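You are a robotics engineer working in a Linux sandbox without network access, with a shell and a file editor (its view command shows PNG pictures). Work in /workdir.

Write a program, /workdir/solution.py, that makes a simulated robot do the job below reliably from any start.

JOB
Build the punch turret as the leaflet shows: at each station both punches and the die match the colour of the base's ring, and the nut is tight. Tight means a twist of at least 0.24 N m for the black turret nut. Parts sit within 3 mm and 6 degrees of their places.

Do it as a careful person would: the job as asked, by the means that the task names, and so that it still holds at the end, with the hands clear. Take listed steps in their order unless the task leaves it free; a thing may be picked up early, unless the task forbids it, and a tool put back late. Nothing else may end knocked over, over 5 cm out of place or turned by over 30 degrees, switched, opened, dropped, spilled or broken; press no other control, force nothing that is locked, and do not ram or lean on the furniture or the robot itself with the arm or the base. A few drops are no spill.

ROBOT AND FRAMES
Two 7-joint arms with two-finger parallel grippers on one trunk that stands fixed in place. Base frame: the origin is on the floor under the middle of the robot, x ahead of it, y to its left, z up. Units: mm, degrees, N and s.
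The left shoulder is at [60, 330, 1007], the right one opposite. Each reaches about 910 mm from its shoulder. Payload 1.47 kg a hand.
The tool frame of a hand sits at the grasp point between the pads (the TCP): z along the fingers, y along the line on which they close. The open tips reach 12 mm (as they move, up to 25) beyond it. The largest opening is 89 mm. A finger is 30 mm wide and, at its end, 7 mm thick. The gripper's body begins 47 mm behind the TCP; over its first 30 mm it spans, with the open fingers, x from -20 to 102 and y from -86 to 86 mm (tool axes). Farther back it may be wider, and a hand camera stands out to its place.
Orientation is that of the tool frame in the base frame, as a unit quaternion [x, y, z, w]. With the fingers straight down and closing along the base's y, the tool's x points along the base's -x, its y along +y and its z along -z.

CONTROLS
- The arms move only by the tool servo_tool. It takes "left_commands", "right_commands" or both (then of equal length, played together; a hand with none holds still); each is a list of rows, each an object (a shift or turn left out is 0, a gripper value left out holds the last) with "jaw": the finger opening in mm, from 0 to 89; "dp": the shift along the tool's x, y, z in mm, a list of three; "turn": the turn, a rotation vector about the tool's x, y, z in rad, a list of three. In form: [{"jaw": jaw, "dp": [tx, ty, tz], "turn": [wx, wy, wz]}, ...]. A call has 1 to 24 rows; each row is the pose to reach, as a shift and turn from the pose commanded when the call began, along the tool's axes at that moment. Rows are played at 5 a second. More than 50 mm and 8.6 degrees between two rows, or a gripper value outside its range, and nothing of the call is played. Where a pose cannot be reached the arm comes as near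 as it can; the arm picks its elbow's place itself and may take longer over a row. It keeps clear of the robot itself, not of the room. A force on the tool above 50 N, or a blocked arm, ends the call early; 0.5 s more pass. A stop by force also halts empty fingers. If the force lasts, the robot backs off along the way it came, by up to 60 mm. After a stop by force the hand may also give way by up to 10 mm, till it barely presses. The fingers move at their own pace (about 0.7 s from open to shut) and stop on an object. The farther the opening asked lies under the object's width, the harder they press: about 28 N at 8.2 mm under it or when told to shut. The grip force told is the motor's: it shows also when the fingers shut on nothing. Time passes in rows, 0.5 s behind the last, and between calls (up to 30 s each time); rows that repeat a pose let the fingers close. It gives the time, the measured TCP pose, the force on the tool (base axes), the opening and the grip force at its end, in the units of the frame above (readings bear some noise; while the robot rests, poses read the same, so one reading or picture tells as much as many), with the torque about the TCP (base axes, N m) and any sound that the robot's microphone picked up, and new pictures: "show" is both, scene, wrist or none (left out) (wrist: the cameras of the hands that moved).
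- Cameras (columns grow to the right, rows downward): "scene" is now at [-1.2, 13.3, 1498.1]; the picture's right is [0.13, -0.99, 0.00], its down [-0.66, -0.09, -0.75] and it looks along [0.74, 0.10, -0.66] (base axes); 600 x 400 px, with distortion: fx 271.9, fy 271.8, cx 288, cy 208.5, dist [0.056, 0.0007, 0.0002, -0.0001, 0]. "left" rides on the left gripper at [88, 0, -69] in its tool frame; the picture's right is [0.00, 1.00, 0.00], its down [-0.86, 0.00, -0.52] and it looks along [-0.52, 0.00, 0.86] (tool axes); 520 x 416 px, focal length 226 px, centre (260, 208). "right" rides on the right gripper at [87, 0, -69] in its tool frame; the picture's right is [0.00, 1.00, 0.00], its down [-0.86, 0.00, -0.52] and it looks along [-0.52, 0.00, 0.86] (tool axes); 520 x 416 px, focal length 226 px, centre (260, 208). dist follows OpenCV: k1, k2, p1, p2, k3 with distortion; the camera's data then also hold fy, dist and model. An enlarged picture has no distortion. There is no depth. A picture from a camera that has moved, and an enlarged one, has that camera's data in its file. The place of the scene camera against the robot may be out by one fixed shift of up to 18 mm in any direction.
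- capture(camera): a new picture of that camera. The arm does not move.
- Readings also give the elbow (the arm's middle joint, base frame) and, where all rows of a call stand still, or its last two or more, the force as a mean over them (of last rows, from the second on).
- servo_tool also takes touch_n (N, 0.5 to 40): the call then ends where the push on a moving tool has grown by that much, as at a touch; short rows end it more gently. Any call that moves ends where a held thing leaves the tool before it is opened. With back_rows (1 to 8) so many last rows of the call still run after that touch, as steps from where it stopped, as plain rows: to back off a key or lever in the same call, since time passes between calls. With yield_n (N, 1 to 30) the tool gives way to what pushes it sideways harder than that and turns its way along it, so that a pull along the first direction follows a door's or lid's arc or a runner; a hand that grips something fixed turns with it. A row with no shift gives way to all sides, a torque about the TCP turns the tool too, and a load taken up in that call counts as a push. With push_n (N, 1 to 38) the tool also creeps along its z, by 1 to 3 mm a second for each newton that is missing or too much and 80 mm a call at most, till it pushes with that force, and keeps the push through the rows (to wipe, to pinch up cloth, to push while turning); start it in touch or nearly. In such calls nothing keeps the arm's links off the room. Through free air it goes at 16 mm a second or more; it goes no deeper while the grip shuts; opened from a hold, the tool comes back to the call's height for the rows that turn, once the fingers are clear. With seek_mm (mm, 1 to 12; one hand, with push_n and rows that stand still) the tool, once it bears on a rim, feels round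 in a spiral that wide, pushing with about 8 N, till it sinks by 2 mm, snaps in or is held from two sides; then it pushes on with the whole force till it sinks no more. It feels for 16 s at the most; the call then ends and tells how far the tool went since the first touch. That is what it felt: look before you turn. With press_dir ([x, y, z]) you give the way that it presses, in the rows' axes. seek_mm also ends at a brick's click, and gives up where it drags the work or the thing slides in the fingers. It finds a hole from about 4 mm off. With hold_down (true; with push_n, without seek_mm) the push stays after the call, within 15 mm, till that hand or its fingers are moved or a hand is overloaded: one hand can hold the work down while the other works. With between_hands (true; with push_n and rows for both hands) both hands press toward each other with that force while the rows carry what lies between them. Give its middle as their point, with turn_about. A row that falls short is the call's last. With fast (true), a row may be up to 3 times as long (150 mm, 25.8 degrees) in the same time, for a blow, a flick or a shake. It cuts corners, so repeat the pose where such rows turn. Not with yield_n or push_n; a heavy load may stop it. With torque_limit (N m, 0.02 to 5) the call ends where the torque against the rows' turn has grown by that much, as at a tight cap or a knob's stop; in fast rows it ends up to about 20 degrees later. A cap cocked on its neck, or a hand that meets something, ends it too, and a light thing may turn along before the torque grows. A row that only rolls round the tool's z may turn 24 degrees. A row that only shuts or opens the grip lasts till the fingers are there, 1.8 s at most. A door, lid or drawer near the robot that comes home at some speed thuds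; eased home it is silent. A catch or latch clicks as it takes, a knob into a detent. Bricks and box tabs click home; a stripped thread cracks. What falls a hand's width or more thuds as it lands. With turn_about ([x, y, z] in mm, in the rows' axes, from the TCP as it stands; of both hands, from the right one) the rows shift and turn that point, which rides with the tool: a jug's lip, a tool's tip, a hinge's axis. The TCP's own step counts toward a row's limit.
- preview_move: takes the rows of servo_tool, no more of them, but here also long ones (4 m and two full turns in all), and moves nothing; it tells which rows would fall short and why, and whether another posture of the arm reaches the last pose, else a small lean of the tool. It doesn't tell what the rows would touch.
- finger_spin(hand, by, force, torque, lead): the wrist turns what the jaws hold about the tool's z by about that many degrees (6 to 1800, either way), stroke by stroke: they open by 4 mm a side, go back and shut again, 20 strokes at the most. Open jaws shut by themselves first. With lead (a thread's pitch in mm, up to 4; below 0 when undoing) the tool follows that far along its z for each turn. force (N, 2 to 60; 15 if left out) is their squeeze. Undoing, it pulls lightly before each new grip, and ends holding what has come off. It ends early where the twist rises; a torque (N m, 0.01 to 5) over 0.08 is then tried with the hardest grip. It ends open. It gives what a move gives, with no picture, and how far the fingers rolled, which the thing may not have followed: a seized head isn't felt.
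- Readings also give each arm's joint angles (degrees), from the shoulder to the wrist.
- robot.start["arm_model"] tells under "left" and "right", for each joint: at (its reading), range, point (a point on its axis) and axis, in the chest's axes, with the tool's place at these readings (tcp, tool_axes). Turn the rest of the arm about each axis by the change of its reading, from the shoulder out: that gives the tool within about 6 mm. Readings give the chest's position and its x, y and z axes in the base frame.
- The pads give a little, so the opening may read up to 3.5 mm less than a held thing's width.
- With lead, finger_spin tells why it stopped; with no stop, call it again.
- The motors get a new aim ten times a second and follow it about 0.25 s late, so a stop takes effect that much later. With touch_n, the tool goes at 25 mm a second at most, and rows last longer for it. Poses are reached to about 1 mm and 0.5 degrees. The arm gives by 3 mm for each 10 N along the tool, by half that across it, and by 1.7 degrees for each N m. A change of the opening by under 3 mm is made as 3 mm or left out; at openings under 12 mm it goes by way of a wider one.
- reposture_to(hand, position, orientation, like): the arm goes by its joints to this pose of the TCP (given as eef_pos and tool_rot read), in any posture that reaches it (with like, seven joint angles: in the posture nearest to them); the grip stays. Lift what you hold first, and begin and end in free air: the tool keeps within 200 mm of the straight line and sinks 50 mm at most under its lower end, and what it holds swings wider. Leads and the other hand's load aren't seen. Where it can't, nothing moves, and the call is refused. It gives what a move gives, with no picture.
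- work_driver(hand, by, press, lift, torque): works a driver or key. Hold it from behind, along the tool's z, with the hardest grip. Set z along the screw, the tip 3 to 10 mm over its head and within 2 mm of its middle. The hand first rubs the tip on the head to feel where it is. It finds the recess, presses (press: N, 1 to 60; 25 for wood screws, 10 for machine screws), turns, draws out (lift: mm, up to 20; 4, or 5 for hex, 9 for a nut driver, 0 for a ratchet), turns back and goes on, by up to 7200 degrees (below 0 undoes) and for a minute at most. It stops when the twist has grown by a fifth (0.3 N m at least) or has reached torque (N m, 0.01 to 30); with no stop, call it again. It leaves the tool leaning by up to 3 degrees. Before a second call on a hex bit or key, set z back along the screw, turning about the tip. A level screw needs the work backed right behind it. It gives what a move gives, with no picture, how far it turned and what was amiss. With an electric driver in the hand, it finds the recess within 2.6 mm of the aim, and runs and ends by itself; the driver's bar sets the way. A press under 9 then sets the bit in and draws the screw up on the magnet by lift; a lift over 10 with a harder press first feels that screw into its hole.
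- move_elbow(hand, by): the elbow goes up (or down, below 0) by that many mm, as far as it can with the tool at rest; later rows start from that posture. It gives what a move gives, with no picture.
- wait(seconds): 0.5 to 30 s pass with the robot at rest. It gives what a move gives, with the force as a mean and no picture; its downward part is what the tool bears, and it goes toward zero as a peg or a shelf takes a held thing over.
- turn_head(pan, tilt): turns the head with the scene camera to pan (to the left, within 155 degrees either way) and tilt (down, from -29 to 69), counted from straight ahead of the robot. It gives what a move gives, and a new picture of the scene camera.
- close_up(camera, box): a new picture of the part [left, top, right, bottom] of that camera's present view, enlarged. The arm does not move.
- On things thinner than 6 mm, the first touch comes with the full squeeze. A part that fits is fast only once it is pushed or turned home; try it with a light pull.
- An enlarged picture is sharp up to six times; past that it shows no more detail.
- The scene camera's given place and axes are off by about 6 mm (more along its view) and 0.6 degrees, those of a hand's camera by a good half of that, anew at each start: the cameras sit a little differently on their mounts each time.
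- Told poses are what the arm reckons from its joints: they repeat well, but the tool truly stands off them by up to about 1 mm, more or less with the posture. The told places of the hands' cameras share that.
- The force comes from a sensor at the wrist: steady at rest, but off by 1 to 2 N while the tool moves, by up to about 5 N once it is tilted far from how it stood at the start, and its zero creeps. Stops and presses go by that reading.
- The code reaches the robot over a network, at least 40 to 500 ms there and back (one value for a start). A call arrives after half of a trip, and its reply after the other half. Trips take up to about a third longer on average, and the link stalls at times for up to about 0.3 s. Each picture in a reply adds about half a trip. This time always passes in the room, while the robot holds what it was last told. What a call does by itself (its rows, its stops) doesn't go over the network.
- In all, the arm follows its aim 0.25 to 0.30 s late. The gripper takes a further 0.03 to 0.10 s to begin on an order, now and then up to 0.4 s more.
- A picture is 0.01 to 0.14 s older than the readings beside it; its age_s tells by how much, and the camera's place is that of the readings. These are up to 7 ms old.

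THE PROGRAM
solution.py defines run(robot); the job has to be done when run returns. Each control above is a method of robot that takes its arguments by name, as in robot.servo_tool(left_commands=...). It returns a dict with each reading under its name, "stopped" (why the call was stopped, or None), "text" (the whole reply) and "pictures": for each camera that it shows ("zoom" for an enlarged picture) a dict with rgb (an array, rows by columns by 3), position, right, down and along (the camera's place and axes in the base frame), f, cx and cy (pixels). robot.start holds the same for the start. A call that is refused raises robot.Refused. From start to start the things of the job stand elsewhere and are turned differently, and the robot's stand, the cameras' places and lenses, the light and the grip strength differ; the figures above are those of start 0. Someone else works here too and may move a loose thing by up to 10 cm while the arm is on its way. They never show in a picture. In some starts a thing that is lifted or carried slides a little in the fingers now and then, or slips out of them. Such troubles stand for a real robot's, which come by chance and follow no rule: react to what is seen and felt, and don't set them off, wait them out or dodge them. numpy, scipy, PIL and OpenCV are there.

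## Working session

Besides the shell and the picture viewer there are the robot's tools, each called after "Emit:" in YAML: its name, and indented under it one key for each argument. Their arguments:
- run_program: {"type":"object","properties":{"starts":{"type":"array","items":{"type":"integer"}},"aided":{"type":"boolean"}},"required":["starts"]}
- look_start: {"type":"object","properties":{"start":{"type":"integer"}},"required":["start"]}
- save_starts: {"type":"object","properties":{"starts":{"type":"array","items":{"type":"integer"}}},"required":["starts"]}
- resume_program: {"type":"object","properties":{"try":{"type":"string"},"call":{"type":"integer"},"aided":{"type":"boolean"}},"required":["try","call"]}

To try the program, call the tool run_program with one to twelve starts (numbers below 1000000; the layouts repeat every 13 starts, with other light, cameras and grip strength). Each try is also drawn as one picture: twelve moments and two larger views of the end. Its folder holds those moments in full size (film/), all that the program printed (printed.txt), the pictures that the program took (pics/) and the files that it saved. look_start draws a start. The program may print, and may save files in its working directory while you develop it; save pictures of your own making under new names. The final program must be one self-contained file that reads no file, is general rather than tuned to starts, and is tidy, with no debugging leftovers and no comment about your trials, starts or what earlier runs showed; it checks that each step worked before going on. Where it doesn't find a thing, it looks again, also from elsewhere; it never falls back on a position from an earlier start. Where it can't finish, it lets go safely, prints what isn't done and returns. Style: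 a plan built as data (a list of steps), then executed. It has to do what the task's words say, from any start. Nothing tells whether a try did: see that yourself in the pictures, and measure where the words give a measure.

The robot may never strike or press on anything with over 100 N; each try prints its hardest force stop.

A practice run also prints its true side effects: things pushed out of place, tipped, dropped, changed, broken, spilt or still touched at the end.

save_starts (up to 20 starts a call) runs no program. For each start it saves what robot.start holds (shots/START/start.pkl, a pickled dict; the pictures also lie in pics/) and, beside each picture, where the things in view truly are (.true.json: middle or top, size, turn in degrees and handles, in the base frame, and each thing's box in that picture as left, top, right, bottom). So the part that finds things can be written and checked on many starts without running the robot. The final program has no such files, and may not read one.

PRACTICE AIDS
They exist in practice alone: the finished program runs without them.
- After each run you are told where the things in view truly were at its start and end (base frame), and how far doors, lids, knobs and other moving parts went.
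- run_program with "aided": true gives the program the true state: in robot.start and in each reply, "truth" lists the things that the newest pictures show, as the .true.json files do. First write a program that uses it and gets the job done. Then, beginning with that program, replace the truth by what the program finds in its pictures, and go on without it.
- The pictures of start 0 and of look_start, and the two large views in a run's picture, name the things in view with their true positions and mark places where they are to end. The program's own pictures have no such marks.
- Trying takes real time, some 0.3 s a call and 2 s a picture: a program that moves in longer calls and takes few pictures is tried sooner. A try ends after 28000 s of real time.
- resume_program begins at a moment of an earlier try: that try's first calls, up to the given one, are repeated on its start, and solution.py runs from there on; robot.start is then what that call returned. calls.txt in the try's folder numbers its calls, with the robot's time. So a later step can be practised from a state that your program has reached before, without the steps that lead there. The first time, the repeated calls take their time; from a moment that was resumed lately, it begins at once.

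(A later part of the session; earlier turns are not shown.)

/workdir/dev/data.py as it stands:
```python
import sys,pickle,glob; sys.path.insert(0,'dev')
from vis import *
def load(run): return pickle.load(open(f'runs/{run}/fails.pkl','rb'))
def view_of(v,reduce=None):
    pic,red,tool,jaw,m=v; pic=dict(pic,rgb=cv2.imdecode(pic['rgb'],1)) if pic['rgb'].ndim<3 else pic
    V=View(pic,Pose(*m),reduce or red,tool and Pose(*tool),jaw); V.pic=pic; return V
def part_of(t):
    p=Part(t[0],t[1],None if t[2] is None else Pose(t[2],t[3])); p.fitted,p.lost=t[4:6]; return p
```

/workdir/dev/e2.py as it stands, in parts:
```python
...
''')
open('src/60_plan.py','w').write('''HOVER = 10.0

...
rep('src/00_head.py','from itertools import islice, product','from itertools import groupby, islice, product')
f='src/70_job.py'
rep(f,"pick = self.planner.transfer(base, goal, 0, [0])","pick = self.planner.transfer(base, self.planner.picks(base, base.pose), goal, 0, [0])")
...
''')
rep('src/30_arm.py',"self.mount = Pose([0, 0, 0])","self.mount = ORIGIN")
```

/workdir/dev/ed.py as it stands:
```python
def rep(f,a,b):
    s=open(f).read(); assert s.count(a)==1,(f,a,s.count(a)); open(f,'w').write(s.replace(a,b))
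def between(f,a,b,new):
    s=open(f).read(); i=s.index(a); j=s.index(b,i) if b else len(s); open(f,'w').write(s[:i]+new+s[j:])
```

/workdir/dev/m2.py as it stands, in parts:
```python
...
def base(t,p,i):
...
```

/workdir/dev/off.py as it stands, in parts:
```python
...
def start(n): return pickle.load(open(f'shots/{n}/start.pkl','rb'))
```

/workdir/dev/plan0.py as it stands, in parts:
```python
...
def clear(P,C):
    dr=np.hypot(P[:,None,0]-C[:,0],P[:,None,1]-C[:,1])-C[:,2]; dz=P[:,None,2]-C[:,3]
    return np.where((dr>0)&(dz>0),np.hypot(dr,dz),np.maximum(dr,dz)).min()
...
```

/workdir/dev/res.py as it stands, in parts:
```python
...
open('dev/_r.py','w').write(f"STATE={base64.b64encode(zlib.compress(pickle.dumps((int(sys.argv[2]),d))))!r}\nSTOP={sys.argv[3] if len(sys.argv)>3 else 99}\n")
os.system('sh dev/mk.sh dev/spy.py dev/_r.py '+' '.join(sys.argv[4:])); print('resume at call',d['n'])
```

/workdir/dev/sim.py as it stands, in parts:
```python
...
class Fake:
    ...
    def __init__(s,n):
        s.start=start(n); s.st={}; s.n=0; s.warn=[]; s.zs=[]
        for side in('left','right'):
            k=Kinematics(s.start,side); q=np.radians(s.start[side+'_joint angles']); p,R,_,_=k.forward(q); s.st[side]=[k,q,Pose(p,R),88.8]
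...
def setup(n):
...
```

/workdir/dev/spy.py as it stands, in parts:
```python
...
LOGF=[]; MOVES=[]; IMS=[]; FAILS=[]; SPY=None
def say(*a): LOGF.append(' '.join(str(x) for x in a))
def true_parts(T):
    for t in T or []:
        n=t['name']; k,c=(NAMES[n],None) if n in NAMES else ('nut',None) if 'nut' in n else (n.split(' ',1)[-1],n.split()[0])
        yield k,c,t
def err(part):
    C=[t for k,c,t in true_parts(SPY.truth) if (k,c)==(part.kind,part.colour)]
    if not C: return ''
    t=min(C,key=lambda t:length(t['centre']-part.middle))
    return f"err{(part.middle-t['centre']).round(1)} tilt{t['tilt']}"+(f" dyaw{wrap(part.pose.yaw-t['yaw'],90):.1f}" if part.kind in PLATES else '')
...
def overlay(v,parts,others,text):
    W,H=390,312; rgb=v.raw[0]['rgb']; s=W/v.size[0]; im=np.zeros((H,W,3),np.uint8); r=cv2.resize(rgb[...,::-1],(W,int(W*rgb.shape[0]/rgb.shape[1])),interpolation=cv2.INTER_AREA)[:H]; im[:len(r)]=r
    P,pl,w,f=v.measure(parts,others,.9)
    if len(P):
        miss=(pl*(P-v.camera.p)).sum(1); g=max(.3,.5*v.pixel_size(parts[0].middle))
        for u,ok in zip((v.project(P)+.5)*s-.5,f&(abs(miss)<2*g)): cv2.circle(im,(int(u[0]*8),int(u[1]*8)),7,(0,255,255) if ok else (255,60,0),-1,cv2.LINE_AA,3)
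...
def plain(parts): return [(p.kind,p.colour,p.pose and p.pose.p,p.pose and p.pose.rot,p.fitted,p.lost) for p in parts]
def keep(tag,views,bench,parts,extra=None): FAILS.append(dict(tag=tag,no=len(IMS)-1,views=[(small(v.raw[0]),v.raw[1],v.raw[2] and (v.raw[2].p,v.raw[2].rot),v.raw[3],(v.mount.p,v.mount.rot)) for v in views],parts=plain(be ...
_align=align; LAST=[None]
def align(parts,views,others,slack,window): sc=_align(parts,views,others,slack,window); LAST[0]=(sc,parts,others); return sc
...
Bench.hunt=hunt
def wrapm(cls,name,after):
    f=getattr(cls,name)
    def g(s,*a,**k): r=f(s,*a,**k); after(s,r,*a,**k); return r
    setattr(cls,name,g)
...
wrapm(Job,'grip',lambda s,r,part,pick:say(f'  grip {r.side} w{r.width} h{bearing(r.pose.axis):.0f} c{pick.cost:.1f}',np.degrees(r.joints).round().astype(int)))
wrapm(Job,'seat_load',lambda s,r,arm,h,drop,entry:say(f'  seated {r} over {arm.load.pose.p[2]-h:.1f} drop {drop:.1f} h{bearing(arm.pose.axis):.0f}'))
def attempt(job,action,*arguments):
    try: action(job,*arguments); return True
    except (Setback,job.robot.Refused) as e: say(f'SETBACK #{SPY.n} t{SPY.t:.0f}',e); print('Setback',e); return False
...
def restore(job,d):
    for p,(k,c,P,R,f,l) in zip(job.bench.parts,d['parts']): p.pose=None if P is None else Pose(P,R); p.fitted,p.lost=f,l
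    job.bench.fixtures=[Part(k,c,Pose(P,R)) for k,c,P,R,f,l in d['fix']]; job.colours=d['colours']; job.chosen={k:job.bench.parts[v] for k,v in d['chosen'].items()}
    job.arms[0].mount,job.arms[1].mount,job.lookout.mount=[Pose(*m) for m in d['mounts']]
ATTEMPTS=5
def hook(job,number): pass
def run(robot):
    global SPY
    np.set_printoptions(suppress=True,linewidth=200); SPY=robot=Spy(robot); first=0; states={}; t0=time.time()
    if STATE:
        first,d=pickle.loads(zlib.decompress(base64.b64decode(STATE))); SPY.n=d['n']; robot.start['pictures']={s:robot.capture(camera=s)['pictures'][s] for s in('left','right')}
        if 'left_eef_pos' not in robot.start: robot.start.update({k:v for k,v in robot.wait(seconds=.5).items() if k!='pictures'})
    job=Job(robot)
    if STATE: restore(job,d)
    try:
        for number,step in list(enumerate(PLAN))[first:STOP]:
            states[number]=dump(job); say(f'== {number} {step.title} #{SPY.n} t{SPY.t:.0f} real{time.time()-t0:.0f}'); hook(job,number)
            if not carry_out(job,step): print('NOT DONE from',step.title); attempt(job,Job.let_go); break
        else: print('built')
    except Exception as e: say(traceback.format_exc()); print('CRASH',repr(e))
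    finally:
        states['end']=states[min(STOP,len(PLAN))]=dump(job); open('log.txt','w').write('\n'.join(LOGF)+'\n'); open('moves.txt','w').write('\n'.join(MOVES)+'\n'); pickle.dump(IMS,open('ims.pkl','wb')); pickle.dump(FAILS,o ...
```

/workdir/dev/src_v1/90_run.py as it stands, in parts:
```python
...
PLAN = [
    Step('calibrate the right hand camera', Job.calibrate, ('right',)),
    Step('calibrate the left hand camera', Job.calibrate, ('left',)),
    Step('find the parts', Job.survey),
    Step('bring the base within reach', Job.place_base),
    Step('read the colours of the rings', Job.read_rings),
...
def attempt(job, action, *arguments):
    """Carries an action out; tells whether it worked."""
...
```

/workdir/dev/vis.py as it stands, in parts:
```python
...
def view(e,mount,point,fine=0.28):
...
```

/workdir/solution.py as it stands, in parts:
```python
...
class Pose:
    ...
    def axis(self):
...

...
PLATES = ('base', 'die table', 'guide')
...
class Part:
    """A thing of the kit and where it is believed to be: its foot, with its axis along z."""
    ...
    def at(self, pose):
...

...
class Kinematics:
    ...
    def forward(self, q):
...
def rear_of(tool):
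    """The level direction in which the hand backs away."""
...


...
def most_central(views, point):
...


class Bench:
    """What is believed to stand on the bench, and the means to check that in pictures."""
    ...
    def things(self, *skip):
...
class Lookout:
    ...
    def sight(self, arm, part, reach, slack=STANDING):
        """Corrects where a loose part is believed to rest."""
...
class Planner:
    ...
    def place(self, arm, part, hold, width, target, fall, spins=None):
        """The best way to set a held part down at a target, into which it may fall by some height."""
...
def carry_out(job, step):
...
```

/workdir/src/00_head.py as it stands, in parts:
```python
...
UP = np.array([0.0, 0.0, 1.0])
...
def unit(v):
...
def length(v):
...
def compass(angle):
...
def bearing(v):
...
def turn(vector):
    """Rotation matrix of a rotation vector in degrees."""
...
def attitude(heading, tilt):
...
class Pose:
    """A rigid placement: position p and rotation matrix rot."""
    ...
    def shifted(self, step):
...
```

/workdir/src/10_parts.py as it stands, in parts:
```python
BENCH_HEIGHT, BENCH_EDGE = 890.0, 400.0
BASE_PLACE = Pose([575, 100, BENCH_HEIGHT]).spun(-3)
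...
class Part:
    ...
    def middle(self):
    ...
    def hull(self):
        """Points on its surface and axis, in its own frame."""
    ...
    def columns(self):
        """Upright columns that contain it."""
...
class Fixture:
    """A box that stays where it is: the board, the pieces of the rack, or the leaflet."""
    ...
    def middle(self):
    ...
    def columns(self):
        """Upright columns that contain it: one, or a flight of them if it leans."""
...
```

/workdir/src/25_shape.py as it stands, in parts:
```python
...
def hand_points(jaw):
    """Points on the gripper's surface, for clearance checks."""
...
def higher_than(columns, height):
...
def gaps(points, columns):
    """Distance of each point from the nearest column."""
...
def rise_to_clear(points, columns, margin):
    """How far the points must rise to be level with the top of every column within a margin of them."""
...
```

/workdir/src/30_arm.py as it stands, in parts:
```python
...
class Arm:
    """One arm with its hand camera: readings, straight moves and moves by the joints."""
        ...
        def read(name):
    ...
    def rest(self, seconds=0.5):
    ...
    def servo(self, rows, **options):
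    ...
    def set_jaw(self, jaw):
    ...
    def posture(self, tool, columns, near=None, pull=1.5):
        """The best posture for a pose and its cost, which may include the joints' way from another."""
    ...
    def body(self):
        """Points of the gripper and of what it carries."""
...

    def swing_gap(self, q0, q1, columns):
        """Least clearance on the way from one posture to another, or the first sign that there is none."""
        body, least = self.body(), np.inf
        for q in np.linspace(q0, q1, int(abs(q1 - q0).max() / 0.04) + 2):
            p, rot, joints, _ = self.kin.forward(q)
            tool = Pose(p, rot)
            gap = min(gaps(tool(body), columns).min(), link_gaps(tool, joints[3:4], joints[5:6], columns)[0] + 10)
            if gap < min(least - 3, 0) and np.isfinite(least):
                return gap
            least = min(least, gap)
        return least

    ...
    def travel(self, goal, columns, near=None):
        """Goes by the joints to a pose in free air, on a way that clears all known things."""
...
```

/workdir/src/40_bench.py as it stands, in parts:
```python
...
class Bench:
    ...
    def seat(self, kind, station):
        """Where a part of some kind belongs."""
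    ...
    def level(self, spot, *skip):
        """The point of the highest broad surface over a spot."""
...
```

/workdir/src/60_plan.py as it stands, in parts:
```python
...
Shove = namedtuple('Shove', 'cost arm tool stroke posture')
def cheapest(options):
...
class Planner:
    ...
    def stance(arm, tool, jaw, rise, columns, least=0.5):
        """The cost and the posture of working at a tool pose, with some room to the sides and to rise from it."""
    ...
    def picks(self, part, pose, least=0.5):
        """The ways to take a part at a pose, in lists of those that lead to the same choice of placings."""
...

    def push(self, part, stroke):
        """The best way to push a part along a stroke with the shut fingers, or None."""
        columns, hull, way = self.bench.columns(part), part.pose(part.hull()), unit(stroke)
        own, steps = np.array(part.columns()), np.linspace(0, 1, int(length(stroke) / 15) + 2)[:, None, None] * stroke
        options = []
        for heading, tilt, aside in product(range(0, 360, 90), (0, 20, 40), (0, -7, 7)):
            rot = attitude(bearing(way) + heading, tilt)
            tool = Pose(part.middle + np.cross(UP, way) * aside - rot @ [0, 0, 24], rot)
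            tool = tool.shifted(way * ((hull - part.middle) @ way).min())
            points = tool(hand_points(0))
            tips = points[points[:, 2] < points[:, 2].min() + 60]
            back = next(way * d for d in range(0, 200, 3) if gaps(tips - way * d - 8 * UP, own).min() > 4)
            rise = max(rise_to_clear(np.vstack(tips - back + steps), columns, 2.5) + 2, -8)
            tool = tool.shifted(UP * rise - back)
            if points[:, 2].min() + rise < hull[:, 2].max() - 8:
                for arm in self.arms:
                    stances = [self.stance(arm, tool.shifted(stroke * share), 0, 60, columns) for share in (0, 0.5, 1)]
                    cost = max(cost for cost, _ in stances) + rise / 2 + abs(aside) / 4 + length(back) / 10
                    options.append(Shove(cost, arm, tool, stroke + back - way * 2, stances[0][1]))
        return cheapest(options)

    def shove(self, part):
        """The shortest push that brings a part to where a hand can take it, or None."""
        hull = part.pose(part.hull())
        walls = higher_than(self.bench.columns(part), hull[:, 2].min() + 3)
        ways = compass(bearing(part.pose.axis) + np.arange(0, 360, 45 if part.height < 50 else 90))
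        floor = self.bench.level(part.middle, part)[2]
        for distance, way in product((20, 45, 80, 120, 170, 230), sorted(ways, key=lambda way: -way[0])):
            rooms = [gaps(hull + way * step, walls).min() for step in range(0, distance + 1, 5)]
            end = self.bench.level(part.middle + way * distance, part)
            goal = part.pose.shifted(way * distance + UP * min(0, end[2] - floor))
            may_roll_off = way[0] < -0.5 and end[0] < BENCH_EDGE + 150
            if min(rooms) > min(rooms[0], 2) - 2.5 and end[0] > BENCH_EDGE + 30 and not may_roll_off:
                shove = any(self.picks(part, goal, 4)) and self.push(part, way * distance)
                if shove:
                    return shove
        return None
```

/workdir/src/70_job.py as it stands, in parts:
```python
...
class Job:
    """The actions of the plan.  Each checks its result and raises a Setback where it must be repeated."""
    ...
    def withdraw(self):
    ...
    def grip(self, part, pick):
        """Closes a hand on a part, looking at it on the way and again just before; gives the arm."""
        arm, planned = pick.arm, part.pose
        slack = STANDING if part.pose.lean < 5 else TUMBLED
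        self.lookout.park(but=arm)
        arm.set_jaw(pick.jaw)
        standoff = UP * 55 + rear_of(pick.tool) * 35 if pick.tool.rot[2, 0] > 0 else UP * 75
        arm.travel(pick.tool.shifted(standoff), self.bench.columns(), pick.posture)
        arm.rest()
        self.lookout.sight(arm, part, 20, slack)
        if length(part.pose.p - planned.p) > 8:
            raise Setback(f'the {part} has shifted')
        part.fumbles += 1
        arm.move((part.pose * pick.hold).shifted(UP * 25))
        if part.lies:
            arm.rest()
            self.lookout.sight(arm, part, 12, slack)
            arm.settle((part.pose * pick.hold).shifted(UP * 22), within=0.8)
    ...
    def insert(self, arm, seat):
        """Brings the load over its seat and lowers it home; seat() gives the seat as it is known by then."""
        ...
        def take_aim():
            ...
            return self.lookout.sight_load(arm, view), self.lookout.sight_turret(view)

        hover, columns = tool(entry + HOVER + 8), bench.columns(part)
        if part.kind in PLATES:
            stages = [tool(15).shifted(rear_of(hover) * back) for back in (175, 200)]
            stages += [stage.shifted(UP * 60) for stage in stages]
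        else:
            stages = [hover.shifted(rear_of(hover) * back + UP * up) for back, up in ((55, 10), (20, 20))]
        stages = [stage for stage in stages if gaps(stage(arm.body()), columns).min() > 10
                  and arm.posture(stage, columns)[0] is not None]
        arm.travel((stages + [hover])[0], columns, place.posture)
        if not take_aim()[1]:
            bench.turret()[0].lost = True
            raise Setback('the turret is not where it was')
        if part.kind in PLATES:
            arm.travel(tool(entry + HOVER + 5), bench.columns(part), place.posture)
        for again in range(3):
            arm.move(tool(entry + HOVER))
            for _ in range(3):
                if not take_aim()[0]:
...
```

```bash
cd /workdir; cat > dev/mc.py <<'E'
# planning coverage for dropped parts
import sys; sys.path.insert(0,'dev')
from sim import *
import io,contextlib,collections
def build_to(job,kind):
    B=job.bench
    for st in PLAN:
        if st.action is not Job.fit: continue
        k=st.arguments[0]; s=st.arguments[1] if len(st.arguments)>1 else None
        if k==kind and (s is None or rng.random()<.35 or st is [x for x in PLAN if x.arguments[:1]==(k,)][-1]): return st
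        c=None if s is None else job.colours[s]
        p=min([p for p in B.parts if (p.kind,p.colour)==(k,c) and not p.fitted],key=lambda p:p.pose.p[1]); p.pose=B.seat(k,s); p.fitted=True
def settle(B,p):
    pts=p.pose(p.hull()); top=B.level(p.middle,p)[2]; p.pose=p.pose.shifted(UP*(top-pts[:,2].min()))
def drop(B,p,seat):
    a,b=p.pose.p,seat.p
    while True:
        t=rng.random()**1.5; c=a+(b-a)*t+rng.normal(0,40,3); c[2]=0
        if c[0]<425: continue
        lean=90+{'lower punch':2.4,'upper punch':-2.2}.get(p.kind,0)
        if p.kind=='die' and rng.random()<.15: lean=180
        R=turn(UP*rng.uniform(0,360))@turn([0,lean,0]); p.pose=Pose(c-R[:,2]*p.height/2,R); settle(B,p)
        def room():
            pts=p.pose(p.hull()); return gaps(pts,higher_than(B.columns(p),pts[:,2].min()+1)).min()
        if room()<0: continue
        if rng.random()<.6 and lean<170:
            side=unit(np.cross(UP,p.pose.axis))*rng.choice([-1,1]); ax=rng.random()<.7
            for i in range(int(rng.uniform(0,150))):
                old=p.pose; p.pose=old.shifted(side); settle(B,p)
                if room()<0 or p.pose.p[2]>old.p[2]+.5:
                    p.pose=old; ok=False
                    for d in(2,-2):
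                        if not ax: break
                        q=Pose(p.middle+side*.5,turn(UP*d))*Pose(-p.middle)*old; p.pose=q
                        if room()>=0 and B.level(p.middle,p)[2]<=q(p.hull())[:,2].min()+.5: ok=True; break
                        p.pose=old
                    if not ok: break
        if p.middle[0]>425: return
def trial(seed,kinds):
    global rng; rng=np.random.default_rng(seed); n=seed%13; R,job=setup(n); B=job.bench
    if not R: return
    job.withdraw(); B.base.pose=BASE_PLACE; kind=kinds[rng.integers(len(kinds))]; st=build_to(job,kind); s=st.arguments[1] if len(st.arguments)>1 else None; c=None if s is None else job.colours[s]
    p=min([p for p in B.parts if (p.kind,p.colour)==(kind,c) and not p.fitted],key=lambda p:p.pose.p[1]); job.chosen[kind,s]=p
    drop(B,p,B.seat(kind,s)); d=f'{seed} {kind} st{s} at{(p.middle-UP*890).round()} dir{bearing(p.pose.axis):.0f} lean{p.pose.lean:.0f}'
    def search(q):
        q.lost=False
        if R.rest: q.pose=R.rest; R.rest=None
        settle(B,q)
    job.lookout.search=search; sh=job.shove
    def shove(q): a=q.pose.p; sh(q); R.info.append(f'shove{(q.pose.p-a).round()[:2]}')
    job.shove=shove
    return R,job,p,st,d
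if __name__=='__main__':
    kinds=sys.argv[3].split(',') if len(sys.argv)>3 else ['lower punch']*4+['die']*3+['upper punch']*4+['spacer','nut']; C=collections.Counter()
    for seed in range(int(sys.argv[1]),int(sys.argv[2])):
        R,job,p,st,d=trial(seed,kinds); R.info=[]; R.warn=[]; t=time.time(); out=io.StringIO()
        with contextlib.redirect_stdout(out): ok=attempt(job,st.action,*st.arguments)
        tag='FAIL' if not ok else 'shove' if any('shove' in i for i in R.info) else 'relay' if 'relay' in R.info else 'direct'; C[tag]+=1
        if tag!='direct' or R.warn: print(d,tag,R.info,set(R.warn) or '',out.getvalue().strip(),f'{time.time()-t:.0f}s',flush=True)
    print(C)
E
(timeout 560 python3 dev/mc.py 0 30 > dev/o1.txt 2>&1 &) ; timeout 560 python3 dev/mc.py 30 60 > dev/o2.txt 2>&1; sleep 15; cat dev/o1.txt dev/o2.txt | cut -c1-250
```

```text
0 spacer stNone at[833. 255.  28.] dir-31 lean90 relay ['l t-30 h-31 c10.7', 'relay', 'r t-30 h-140 c10.8', 'h92 d0']   5s
Traceback (most recent call last):
  File "/workdir/dev/mc.py", line 57, in <module>
    with contextlib.redirect_stdout(out): ok=attempt(job,st.action,*st.arguments)
                                             ~~~~~~~^^^^^^^^^^^^^^^^^^^^^^^^^^^^^
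  File "sol", line 1775, in attempt
  File "sol", line 1680, in fit
  File "sol", line 1568, in fetch
  File "/workdir/dev/mc.py", line 50, in shove
    def shove(q): a=q.pose.p; sh(q); R.info.append(f'shove{(q.pose.p-a).round()[:2]}')
                              ~~^^^
  File "sol", line 1547, in shove
  File "sol", line 722, in set_jaw
  File "sol", line 703, in servo
  File "/workdir/dev/sim.py", line 23, in servo_tool
    if 'jaw' in r: S[3]=r['jaw'] or s.width
                                    ^^^^^^^
AttributeError: 'Fake' object has no attribute 'width'
31 upper punch st0 at[581.  10.  11.] dir18 lean88 FAIL []  Setback: no hand can get at the red upper punch 3s
35 lower punch st0 at[655.  69.  11.] dir-108 lean92 FAIL []  Setback: no hand can get at the red lower punch 2s
36 die st0 at[567. -71.  28.] dir118 lean180 relay ['r t-68 h28 c12.5', 'relay', 'l t-22 h-20 c10.6', 'h-108 d10']   7s
37 lower punch st1 at[533. 130.  41.] dir7 lean92 relay ['l t-28 h7 c5.4', 'relay', 'l t-21 h152 c6.9', 'h-28 d0']   2s
38 lower punch st3 at[ 626. -145.   19.] dir102 lean92 FAIL []  Setback: no hand can get at the green lower punch 2s
Traceback (most recent call last):
  File "/workdir/dev/mc.py", line 57, in <module>
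    with contextlib.redirect_stdout(out): ok=attempt(job,st.action,*st.arguments)
                                             ~~~~~~~^^^^^^^^^^^^^^^^^^^^^^^^^^^^^
  File "sol", line 1775, in attempt
  File "sol", line 1680, in fit
  File "sol", line 1568, in fetch
  File "/workdir/dev/mc.py", line 50, in shove
    def shove(q): a=q.pose.p; sh(q); R.info.append(f'shove{(q.pose.p-a).round()[:2]}')
                              ~~^^^
  File "sol", line 1547, in shove
  File "sol", line 722, in set_jaw
  File "sol", line 703, in servo
  File "/workdir/dev/sim.py", line 23, in servo_tool
    if 'jaw' in r: S[3]=r['jaw'] or s.width
                                    ^^^^^^^
AttributeError: 'Fake' object has no attribute 'width'
```

```bash
cd /workdir; sed -i 's/s.st={}; s.n=0;/s.st={}; s.width=0; s.n=0;/' dev/sim.py; sed -i 's/def shove(q): a=q.pose.p; sh(q);/def shove(q): a=q.pose.p; R.width=0; sh(q);/' dev/mc.py; cat > dev/m3.py <<'E'
import sys; sys.path.insert(0,'dev')
from mc import *
kinds=['lower punch']*4+['die']*3+['upper punch']*4+['spacer','nut']
for seed in map(int,sys.argv[1:]):
    R,job,part,st,d=trial(seed,kinds); print(d); self=job.planner; B=job.bench
    hull = part.pose(part.hull()); walls = higher_than(B.columns(part), hull[:, 2].min() + 3)
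    ways = compass(bearing(part.pose.axis) + np.arange(0, 360, 45 if part.height < 50 else 90)); floor = B.level(part.middle, part)[2]
    print('picks',len(list(self.picks(part,part.pose))))
    for distance, way in product((20, 45, 80, 120, 170, 230), sorted(ways, key=lambda way: -way[0])):
        rooms = [gaps(hull + way * step, walls).min() for step in range(0, distance + 1, 5)]
        end = B.level(part.middle + way * distance, part); goal = part.pose.shifted(way * distance + UP * min(0, end[2] - floor))
        if min(rooms) > min(rooms[0], 2) - 2.5: print(distance,way.round(2),np.round([rooms[0],min(rooms),rooms[-1]],1),any(self.picks(part, goal, 4)),bool(self.push(part, way * distance)))
E
python3 dev/m3.py 31 35 38
```

```text
31 upper punch st0 at[581.  10.  11.] dir18 lean88
picks 0
20 [0.95 0.32 0.  ] [0.7 0.7 1.8] False True
20 [ 0.32 -0.95  0.  ] [ 0.7  0.7 19.4] False False
20 [-0.95 -0.32  0.  ] [ 0.7 -0.8 -0.6] True False
45 [0.95 0.32 0.  ] [0.7 0.7 2.3] False True
45 [-0.95 -0.32  0.  ] [ 0.7 -0.8  1.8] True False
80 [0.95 0.32 0.  ] [0.7 0.7 6.1] False False
80 [-0.95 -0.32  0.  ] [ 0.7 -0.8 16.5] True False
120 [0.95 0.32 0.  ] [ 0.7  0.7 20.5] False False
120 [-0.95 -0.32  0.  ] [ 0.7 -0.8  5.7] True False
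170 [0.95 0.32 0.  ] [ 0.7  0.7 53.7] True False
170 [-0.95 -0.32  0.  ] [ 0.7 -0.8  6.9] True False
230 [0.95 0.32 0.  ] [ 0.7  0.7 13. ] True False
230 [-0.95 -0.32  0.  ] [ 0.7 -0.8 27.8] True False
35 lower punch st0 at[655.  69.  11.] dir-108 lean92
picks 0
20 [ 0.95 -0.31 -0.  ] [ 0.1  0.1 20. ] False False
20 [0.31 0.95 0.  ] [ 0.1 -0.   0.2] False True
20 [-0.31 -0.95 -0.  ] [ 0.1 -2.3 -2.3] False True
45 [ 0.95 -0.31 -0.  ] [ 0.1  0.1 45. ] True False
45 [0.31 0.95 0.  ] [ 0.1 -0.   1.2] False True
80 [ 0.95 -0.31 -0.  ] [ 0.1  0.1 66.6] True False
80 [0.31 0.95 0.  ] [ 0.1 -0.   9.8] True False
120 [ 0.95 -0.31 -0.  ] [ 0.1  0.1 31. ] True False
120 [0.31 0.95 0.  ] [ 0.1 -0.   2.9] True False
38 lower punch st3 at[ 626. -145.   19.] dir102 lean92
picks 0
20 [ 0.2  -0.98  0.  ] [3.  3.  4.2] False False
20 [-0.2   0.98  0.  ] [3.  1.9 1.9] False True
45 [ 0.2  -0.98  0.  ] [3.  3.  5.6] False False
45 [-0.2   0.98  0.  ] [3.  0.4 0.4] False True
80 [ 0.2  -0.98  0.  ] [3.  3.  7.7] False False
120 [ 0.2  -0.98  0.  ] [3.  3.  8.6] False False
170 [ 0.2  -0.98  0.  ] [3.  3.  9.2] True False
230 [ 0.2  -0.98  0.  ] [ 3.   3.  38.5] True False
```

```bash
cd /workdir; cat > dev/e3.py <<'E'
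import sys; sys.path.insert(0,'dev')
from ed import *
f='src/60_plan.py'
between(f,"    def push(self",None,'''    def push(self, part, stroke):
        """The best way to push a part along a stroke with the shut fingers, or None."""
        columns, own, way = self.bench.columns(part), np.array(part.columns()), unit(stroke)
        across, options = np.cross(UP, way), []
        breadth = np.ptp(part.pose(part.hull()) @ across)
        for heading, tilt, aside in product(range(0, 360, 90), (0, 20, 40), (0, -0.25, 0.25, -0.45, 0.45)):
            rot = attitude(bearing(way) + heading, tilt)
            hand = hand_points(0) @ rot.T
            lowest = hand[:, 2].min()
            tool = Pose(part.middle + across * aside * (breadth + 5) - rot[:, 2] * [24, 24, 0] - UP * (lowest + 8), rot)
            tips = tool.p + hand[hand[:, 2] < lowest + 50]
            back = way * next(d for d in range(8, 300, 2) if gaps(tips - way * d, own).min() > 3.5)
            path = np.linspace(-back, stroke - way * 4, int(length(stroke + back) / 12) + 2)
            swept = np.vstack(tips + path[:, None])
            rise = max(0, rise_to_clear(swept, columns, 2) + 2)
            if gaps(swept + UP * rise, own).min() < -5:
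                for arm in self.arms:
                    stances = [self.stance(arm, tool.shifted(step + UP * rise), 0, 60, columns)
                               for step in (path[0], path.mean(0), path[-1])]
                    cost = max(cost for cost, _ in stances) + rise / 2 + 8 * abs(aside) + length(back) / 10
                    options.append(Shove(cost, arm, tool.shifted(UP * rise - back), stroke + way * 4, stances[0][1]))
        return cheapest(options)

    def shove(self, part):
        """The shortest push that brings a part to where a hand can take it, else the one that frees it most."""
        hull, floor, doubtful = part.pose(part.hull()), self.bench.level(part.middle, part)[2], []
        walls = higher_than(self.bench.columns(part), hull[:, 2].min() + 3)
        turns = range(0, 360, 30) if part.height < 50 else (90, 270, 0, 180, 7, 187, -7, 173, 15, 195, -15, 165)
        for distance, way in product((20, 45, 80, 120, 170, 230), compass(bearing(part.pose.axis) + np.array(turns))):
            rooms = [gaps(hull + way * step, walls).min() for step in range(0, distance + 1, 5)]
            end = self.bench.level(part.middle + way * distance, part)
            rolls_to_edge = way[0] < -0.5 and abs(way @ part.pose.axis) < 0.9 and end[0] < BENCH_EDGE + 150
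            if min(rooms) < min(rooms[0], 2) - 2.5 or end[0] < BENCH_EDGE + 40 or rolls_to_edge:
                continue
            shove = self.push(part, way * distance)
            if shove and any(self.picks(part, part.pose.shifted(way * distance + UP * min(0, end[2] - floor)), 4)):
                return shove
            doubtful.append(shove and shove._replace(cost=shove.cost / 10 - rooms[-1]))
        return cheapest(doubtful)
''')
rep(f,"path = np.linspace(-back, stroke - way * 4, int(length(stroke + back) / 12) + 2)","path = np.linspace(-back, stroke + way * 4 - back, int(length(stroke) / 12) + 2)")
E
python3 dev/e3.py; (timeout 570 python3 dev/mc.py 0 30 > dev/o1.txt 2>&1 &) ; timeout 570 python3 dev/mc.py 30 60 > dev/o2.txt 2>&1; sleep 5; cat dev/o1.txt dev/o2.txt | cut -c1-250
```

```text
0 spacer stNone at[833. 255.  28.] dir-31 lean90 relay ['l t-30 h-31 c10.7', 'relay', 'r t-30 h-140 c10.8', 'h92 d0']   6s
1 die st1 at[575. 134. 121.] dir-162 lean90 shove ['shove[23.  7.]', 'l t-20 h-72 c22.3', 'relay', 'l t-22 h-20 c9.6', 'h-28 d10']   6s
2 upper punch st0 at[548.  93. 203.] dir80 lean88 shove ['shove[ -7. -23.]', 'r t-32 h80 c8.4', 'relay', 'l t-30 h-30 c18.7', 'h-98 d42']   8s
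3 upper punch st0 at[599.   8.  11.] dir172 lean88 shove ['shove[24. -3.]', 'r t-10 h95 c20.0', 'relay', 'l t-30 h-30 c18.7', 'h-98 d42']   7s
4 upper punch st1 at[679. -35.  11.] dir175 lean88 shove ['shove[49. -4.]', 'r t-28 h-5 c38.8', 'h2 d42']   11s
5 upper punch st1 at[ 649. -100.   61.] dir18 lean88 relay ['r t-32 h18 c9.3', 'relay', 'l t-30 h-30 c17.4', 'h-48 d42']   7s
6 die st3 at[504. -43.  23.] dir44 lean90 relay ['r t0 h44 c16.6', 'relay', 'r t-22 h-20 c10.7', 'h102 d10']   4s
9 die st3 at[583.   6.  15.] dir-25 lean90 shove ['shove[ 22. -10.]', 'r t-24 h131 c28.7', 'h92 d10']   1s
10 upper punch st0 at[ 700. -171.   61.] dir102 lean88 shove ['shove[82. 17.]', 'shove[-24.  -5.]', 'r t-22 h76 c30.5', 'relay', 'l t-30 h-30 c18.7', 'h-98 d42']   11s
11 lower punch st2 at[ 637. -100.   19.] dir99 lean92 shove ['shove[-13.  83.]', 'r t-29 h81 c26.1', 'relay', 'r t-21 h152 c6.0', 'h37 d0']   11s
12 upper punch st3 at[691. -10.  11.] dir2 lean88 relay ['r t-10 h80 c27.4', 'relay', 'r t-30 h-30 c18.3', 'h97 d42']   5s
17 upper punch st0 at[ 587. -177.   28.] dir-140 lean88 FAIL ['l t-29 h22 c29.5']  Setback: the left arm cannot reach [ 569. -187. 1018.] 1s
18 spacer stNone at[718. 131.  18.] dir-157 lean90 shove ['shove[49. -6.]', 'l t-20 h-67 c14.1', 'relay', 'r t-30 h-20 c10.2', 'h92 d0']   15s
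22 upper punch st0 at[615. -26.  11.] dir18 lean88 relay ['r t-22 h44 c21.8', 'relay', 'l t-46 h-0 c22.3', 'h-98 d39']   6s
23 lower punch st1 at[654.  27.  11.] dir-165 lean92 shove ['shove[22.  9.]', 'l t-2 h15 c34.4', 'relay', 'l t-21 h152 c6.9', 'h-28 d0']   7s
25 die st3 at[575. 136. 121.] dir-30 lean90 relay ['l t-30 h-30 c18.2', 'relay', 'r t-22 h140 c18.8', 'h102 d10']   6s
26 spacer stNone at[861. 318.  28.] dir-163 lean90 shove ['shove[ -5. -23.]', 'l t-30 h17 c14.3', 'h7 d0']   2s
29 nut stNone at[749. 256.  28.] dir7 lean90 relay ['l t-20 h-83 c13.4', 'relay', 'l t-22 h-20 c6.1', 'h-23 d0']   3s
Counter({'direct': 12, 'shove': 10, 'relay': 7, 'FAIL': 1})
31 upper punch st0 at[581.  10.  11.] dir18 lean88 shove ['shove[49.  3.]', 'shove[103.  68.]', 'l t-10 h-59 c23.3', 'relay', 'l t-30 h-30 c18.7', 'h-98 d42']   67s
35 lower punch st0 at[655.  69.  11.] dir-108 lean92 shove ['shove[ -9. -48.]', 'l t-34 h56 c20.4', 'h-93 d0']   10s
36 die st0 at[567. -71.  28.] dir118 lean180 relay ['r t-68 h28 c12.5', 'relay', 'l t-22 h-20 c10.6', 'h-108 d10']   7s
37 lower punch st1 at[533. 130.  41.] dir7 lean92 relay ['l t-28 h7 c5.4', 'relay', 'l t-21 h152 c6.9', 'h-28 d0']   2s
38 lower punch st3 at[ 626. -145.   19.] dir102 lean92 shove ['shove[  35. -170.]', 'r t-16 h102 c8.2', 'relay', 'r t-31 h163 c14.5', 'h57 d0']   17s
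39 nut stNone at[783. 228.  18.] dir-95 lean90 shove ['shove[ -2. -24.]', 'l t-20 h-5 c10.2', 'relay', 'l t-22 h-20 c6.1', 'h-23 d0']   3s
40 upper punch st1 at[677. -53.  11.] dir103 lean88 FAIL ['shove[23.  5.]', 'r t-20 h103 c37.5']  Setback: the right arm cannot reach [705. -65. 999.] 3s
41 upper punch st3 at[617.  -1.  11.] dir-13 lean88 relay ['r t-10 h65 c22.7', 'relay', 'r t-30 h-30 c18.3', 'h97 d42']   4s
42 lower punch st0 at[ 588. -212.   28.] dir-133 lean92 relay ['r t-32 h47 c7.5', 'relay', 'l t-60 h-70 c7.4', 'h-118 d0']   4s
44 upper punch st0 at[624. 124. 203.] dir-73 lean88 relay ['l t-20 h-73 c12.1', 'relay', 'l t-30 h-30 c18.7', 'h-98 d42']   5s
46 die st3 at[578. -36.  19.] dir38 lean180 relay ['r t-68 h28 c19.8', 'relay', 'r t-22 h-20 c11.1', 'h102 d10']   6s
47 lower punch st2 at[ 565. -205.   28.] dir-64 lean92 shove ['shove[ 10. -22.]', 'r t-20 h116 c19.2', 'h37 d0']   2s
48 lower punch st0 at[ 619. -271.   19.] dir85 lean92 shove ['shove[ -8. -84.]', 'r t-28 h85 c7.1', 'relay', 'l t-21 h-152 c24.9', 'h-103 d0']   12s
49 lower punch st0 at[606. 179.  11.] dir-22 lean92 shove ['shove[-43.  24.]', 'l t-29 h-40 c14.1', 'relay', 'l t-21 h152 c10.7', 'h-103 d0']   11s
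50 upper punch st2 at[ 657. -182.   61.] dir45 lean88 relay ['r t-32 h45 c7.7', 'relay', 'r t-30 h-30 c17.7', 'h57 d42']   7s
51 die st3 at[ 625. -155.   23.] dir-26 lean90 shove ['shove[  3. -49.]', 'r t-24 h-50 c30.6', 'relay', 'r t-22 h-20 c11.1', 'h102 d10']   6s
52 nut stNone at[797. 254.  28.] dir-37 lean90 relay ['l t-24 h-14 c18.7', 'relay', 'l t-22 h-20 c5.9', 'h-23 d0']   4s
53 upper punch st3 at[632. -43.  61.] dir-40 lean88 relay ['r t-2 h-40 c27.6', 'relay', 'r t-31 h-7 c22.5', 'h97 d42']   7s
55 nut stNone at[616. 207.  18.] dir-89 lean90 relay ['l t-24 h-66 c17.9', 'relay', 'l t-22 h-20 c5.9', 'h-23 d0']   3s
56 die st3 at[552. -27.  15.] dir23 lean90 shove ['shove[ 3. 24.]', 'r t-24 h-0 c20.9', 'relay', 'r t-22 h-20 c11.1', 'h102 d10']   9s
57 lower punch st2 at[ 596. -151.   28.] dir-53 lean92 relay ['l t-43 h-53 c11.0', 'relay', 'r t-21 h152 c6.0', 'h37 d0']   3s
58 die st1 at[456. -55.  19.] dir-170 lean180 relay ['r t-68 h50 c13.0', 'relay', 'l t-22 h-20 c9.4', 'h-28 d10']   7s
Counter({'relay': 12, 'shove': 9, 'direct': 8, 'FAIL': 1})
```

```bash
cd /workdir; cat > dev/e4.py <<'E'
import sys; sys.path.insert(0,'dev')
from ed import *
f='src/70_job.py'
between(f,"        standoff = UP * 55 + rear_of(pick.tool)","        arm.rest()\n        self.lookout.sight(arm, part, 20, slack)",'''        columns, rear = self.bench.columns(), rear_of(pick.tool) * (pick.tool.rot[2, 0] > 0)
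        above = [pick.tool.shifted(UP * 55 + rear * back) for back in (35, 15, 0)]
        arm.travel(arm.first_usable(above, columns), columns, pick.posture)
''')
between(f,"        stages = [stage for stage in stages if gaps","        if not take_aim()[1]:",'''        arm.travel(arm.first_usable([*stages, hover], columns), columns, place.posture)
''')
f='src/30_arm.py'
rep(f,'''    def swing_gap(self''','''    def first_usable(self, poses, columns):
        """The first of some poses that the arm reaches with room round the hand, else the last."""
        return next((pose for pose in poses if gaps(pose(self.body()), columns).min() > 10
                     and self.posture(pose, columns)[0] is not None), poses[-1])

    def swing_gap(self''')
f='dev/spy.py'
between(f,"_align=align","def wrapm(",'''_align=align; LAST=[]
def align(parts,views,others,slack,window): sc=_align(parts,views,others,slack,window); LAST.append((sc,parts,others)); del LAST[:-40]; return sc
_match=Bench.match
def match(s,parts,view,*a,**k):
    p0=parts[0].pose; own=plain(parts); LAST.clear(); ok=_match(s,parts,view,*a,**k); i=max(range(len(LAST)),key=lambda i:LAST[i][0].evidence*(1 if i else 1.2)); sc,cp,oth=LAST[i]; c=cp[0]
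    say(f'  [{len(IMS)}] #{view.no} {c} {sc.share:.2f}/{sc.evidence:.0f}'+(f' alt{i}(vs{LAST[0][0].evidence:.0f})' if i else ''),'' if ok else 'NO','d',(c.pose.p-p0.p).round(1),f'lean{c.pose.lean:.1f}',f'yaw{c.pose.yaw:.1f}' if c.kind in PLATES else '',err(c)); overlay(view,cp,oth,f'{len(IMS)} {c} {sc.share:.2f}')
    if len(FAILS)<700: keep('match',[view],s,parts,(own,[x for x in a[:2]],ok,tuple(sc),plain(cp)))
    return ok
Bench.match=match
_hunt=Bench.hunt
def hunt(s,part,views,spots,poses,reach,holder=None):
    F=_hunt(s,part,views,spots,poses,reach,holder)
    if not holder:
        say(f'  [{len(IMS)}] hunt #{SPY.n} {part}',[(round(float(a.share),2),int(a.evidence),np.int32(part.at(b).middle.round()).tolist(),round(b.lean)) for a,b in F[:2]],[(np.int32(t['centre']).tolist(),t['tilt']) for k,c,t in true_parts(SPY.truth) if (k,c)==(part.kind,part.colour)])
        g=part.at(F[0][1] if F else part.pose); overlay(most_central(views,g.middle),[g],s.things(part),f'{len(IMS)} hunt {part}')
        if len(FAILS)<700: keep('hunt',views,s,[part],(spots,reach))
    elif not F or F[0][0].share<.6: say('  weak stock',part,F and F[0][0])
    return F
Bench.hunt=hunt
''')
rep(f,"lambda s,r,arm,h,drop,entry:say(","lambda s,r,arm,h,drop,entry,again:say(")
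rep(f,"job.bench.fixtures=[Part(k,c,Pose(P,R))","job.bench.fixtures=[Fixture(k,Pose(P,R))")
rep(f,"def attempt(job,action",'''wrapm(Lookout,'confirm',lambda s,r,part,g:say('  confirm',r,*((part.middle.round(),f'lean{part.pose.lean:.0f} dir{bearing(part.pose.axis):.0f}',err(part)) if r else ())))
wrapm(Planner,'shove',lambda s,r,part:say('  shove',r and (r.arm.side,round(r.cost,1),r.tool.p.round(),r.tool.axis.round(2),r.stroke.round())))
wrapm(Planner,'relay',lambda s,r,part,picks,seat:say('  relay',len(picks),r and (r[1].p.round(),r[1].axis.round(2))))
wrapm(Lookout,'survey',lambda s,r:say('  fixtures',[(f.kind,f.pose.p[:2].round().tolist(),round(float(f.pose.yaw),1)) for f in s.bench.fixtures if 'block' not in f.kind]))
wrapm(Job,'lift',lambda s,r,arm:None)
DROPS=(); GO_ON=False; PENDING=[None]; RNG=np.random.default_rng(0); SEED=0
_swing=Arm.swing
def swing(s,q,splits=5):
    if s.load and PENDING[0] is not None and s.load.kind!='base':
        d=length(s.kin.forward(q)[0]-s.pose.p)
        if d<PENDING[0]+20: PENDING[0]=max(0,PENDING[0]-d)
        else:
            f=PENDING[0]/d; PENDING[0]=None; goal=s.kin.forward(q)[0]
            if f*d>15: _swing(s,s.joints+(q-s.joints)*f)
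            u=s.aim.rot.T@(goal-s.pose.p); u=unit(u)*min(45,length(u)); say('  INJECT at',s.load.pose.p.round(),(s.aim.rot@u).round()); s.aim=s.aim*Pose(u)
            s.servo([{'dp':list(u*.1),'jaw':s.width+6},{'dp':list(u*.5)},{'dp':list(u*.9)},{'dp':list(u)}]); s.set_jaw(0); s.set_jaw(0)
    _swing(s,q,splits)
Arm.swing=swing
def attempt(job,action''')
rep(f,"hook(job,number)\n            if not carry_out(job,step): print('NOT DONE from',step.title); attempt(job,Job.let_go); break","""hook(job,number)
            PENDING[0]=RNG.random()**1.3*330 if number in DROPS else None; open('log.txt','w').write('\\n'.join(LOGF)+'\\n')
            if not carry_out(job,step):
                print('NOT DONE',step.title); attempt(job,Job.let_go)
                if not (GO_ON and len(step.arguments)>1): break
                job.chosen[step.arguments].fitted=job.chosen[step.arguments].lost=True""")
rep(f,"    global SPY\n","    global SPY,RNG\n    RNG=np.random.default_rng(SEED+int(abs(robot.start['left_eef_pos'][0])*10))\n")
rep('dev/data.py',"    p=Part(t[0]","    if t[0] in Fixture.SIZES: return Fixture(t[0],Pose(t[2],t[3]))\n    p=Part(t[0]")
E
python3 dev/e4.py; python3 dev/mc.py 17 18;  python3 dev/mc.py 40 41; echo "STOP=99" > dev/_r.py; sh dev/mk.sh dev/spy.py dev/_r.py; python3 -c "import ast;ast.parse(open('solution.py').read())"; python3 -m pyflakes solution.py 2>&1 | head
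```

```text
Counter({'direct': 1})
40 upper punch st1 at[677. -53.  11.] dir103 lean88 shove ['shove[23.  5.]', 'r t-20 h103 c37.5', 'relay', 'l t-31 h-7 c21.0', 'h-48 d42']   7s
Counter({'shove': 1})
python3.13: No module named pyflakes
```

Emit:
run_program:
  starts: [3,4]
  aided: true

```text
start 3: the program ran to its end; ended at 1813 s after 982 calls; force stops 0; side effects: none; picture: runs/027_start3/film.png
truly, at the start (base frame, mm): turret base middle [645.0, 85.0, 998.0], turned -73.0 degrees; silver die table middle [549.0, 346.0, 924.0], turned -95.0 degrees; blue punch guide middle [718.0, 331.0, 918.0], turned -95.0 degrees; brass turret spacer middle [849.0, 279.0, 921.0], turned -95.0 degrees; green lower punch middle [581.0, -88.0, 943.0], turned -95.0 degrees; green die middle [506.0, -81.0, 909.0], turned -95.0 degrees; green upper punch middle [666.0, -96.0, 945.0], turned -95.0 degrees; red lower punch middle [569.0, -211.0, 943.0], turned -95.0 degrees; red die middle [495.0, -204.0, 909.0], turned -95.0 degrees; red upper punch middle [654.0, -219.0, 945.0], turned -95.0 degrees; green lower punch middle [575.0, -150.0, 943.0], turned -95.0 degrees; green die middle [501.0, -143.0, 909.0], turned -95.0 degrees; green upper punch middle [660.0, -158.0, 945.0], turned -95.0 degrees; red lower punch middle [564.0, -273.0, 943.0], turned -95.0 degrees; red die middle [489.0, -266.0, 909.0], turned -95.0 degrees; red upper punch middle [648.0, -281.0, 945.0], turned -95.0 degrees
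truly, at the end (base frame, mm): turret base middle [577.0, 98.0, 998.0], turned -94.0 degrees; silver die table middle [577.0, 98.0, 993.0], turned -97.0 degrees; blue punch guide middle [577.0, 98.0, 1078.0], turned -96.0 degrees; brass turret spacer middle [577.0, 98.0, 1039.0], turned -98.0 degrees; green lower punch middle [547.0, 134.0, 949.0], turned -125.0 degrees; green die middle [548.0, 135.0, 992.0], turned -61.0 degrees; green upper punch middle [548.0, 135.0, 1045.0], turned -149.0 degrees; red lower punch middle [613.0, 128.0, 949.0], turned -168.0 degrees; red die middle [614.0, 127.0, 992.0], turned -157.0 degrees; red upper punch middle [541.0, 69.0, 1045.0], turned -64.0 degrees; green lower punch middle [607.0, 62.0, 949.0], turned 0.0 degrees; green die middle [607.0, 62.0, 992.0], turned -100.0 degrees; green upper punch middle [607.0, 61.0, 1045.0], turned -73.0 degrees; red lower punch middle [541.0, 68.0, 949.0], turned -106.0 degrees; red die middle [541.0, 69.0, 992.0], turned -112.0 degrees; red upper punch middle [614.0, 128.0, 1045.0], turned -106.0 degrees
Setback the green lower punch does not sit right
Setback the red lower punch does not sit right
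Setback the green die does not sit right
Setback the red die does not sit right
Setback the hand did not close on the red die
built

start 4: the program ran to its end; ended at 555 s after 414 calls; force stops 0; side effects: none; picture: runs/027_start4/film.png
truly, at the start (base frame, mm): turret base middle [611.0, 87.0, 998.0], turned -72.0 degrees; silver die table middle [550.0, 339.0, 924.0], turned -98.0 degrees; blue punch guide middle [718.0, 316.0, 918.0], turned -98.0 degrees; brass turret spacer middle [846.0, 257.0, 921.0], turned -98.0 degrees; green lower punch middle [573.0, -81.0, 943.0], turned -90.0 degrees; green die middle [498.0, -80.0, 909.0], turned -90.0 degrees; green upper punch middle [658.0, -82.0, 945.0], turned -90.0 degrees; red lower punch middle [572.0, -205.0, 943.0], turned -90.0 degrees; red die middle [497.0, -204.0, 909.0], turned -90.0 degrees; red upper punch middle [657.0, -206.0, 945.0], turned -90.0 degrees; green lower punch middle [573.0, -143.0, 943.0], turned -90.0 degrees; green die middle [498.0, -142.0, 909.0], turned -90.0 degrees; green upper punch middle [658.0, -144.0, 945.0], turned -90.0 degrees; red lower punch middle [572.0, -267.0, 943.0], turned -90.0 degrees; red die middle [497.0, -266.0, 909.0], turned -90.0 degrees; red upper punch middle [657.0, -268.0, 945.0], turned -90.0 degrees
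truly, at the end (base frame, mm): turret base middle [582.0, 89.0, 998.0], turned -93.0 degrees; silver die table middle [550.0, 339.0, 924.0], turned -98.0 degrees; blue punch guide middle [718.0, 316.0, 918.0], turned -98.0 degrees; brass turret spacer middle [846.0, 257.0, 921.0], turned -98.0 degrees; green lower punch middle [563.0, 117.0, 950.0], turned -125.0 degrees; green die middle [498.0, -80.0, 909.0], turned -90.0 degrees; green upper punch middle [658.0, -82.0, 945.0], turned -90.0 degrees; red lower punch middle [572.0, -205.0, 943.0], turned -90.0 degrees; red die middle [497.0, -204.0, 909.0], turned -90.0 degrees; red upper punch middle [657.0, -206.0, 945.0], turned -90.0 degrees; green lower punch middle [614.0, 54.0, 949.0], turned -135.0 degrees; green die middle [498.0, -142.0, 909.0], turned -90.0 degrees; green upper punch middle [658.0, -144.0, 945.0], turned -90.0 degrees; red lower punch middle [572.0, -267.0, 943.0], turned -90.0 degrees; red die middle [497.0, -266.0, 909.0], turned -90.0 degrees; red upper punch middle [657.0, -268.0, 945.0], turned -90.0 degrees
Setback the green lower punch does not sit right
Setback the green lower punch cannot be made out in the hand
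Setback the green lower punch does not sit right
Setback the green lower punch does not sit right
Setback the green lower punch is not where it was
Setback the green lower punch slipped out of the left hand
NOT DONE fit the lower punch at the near left
```

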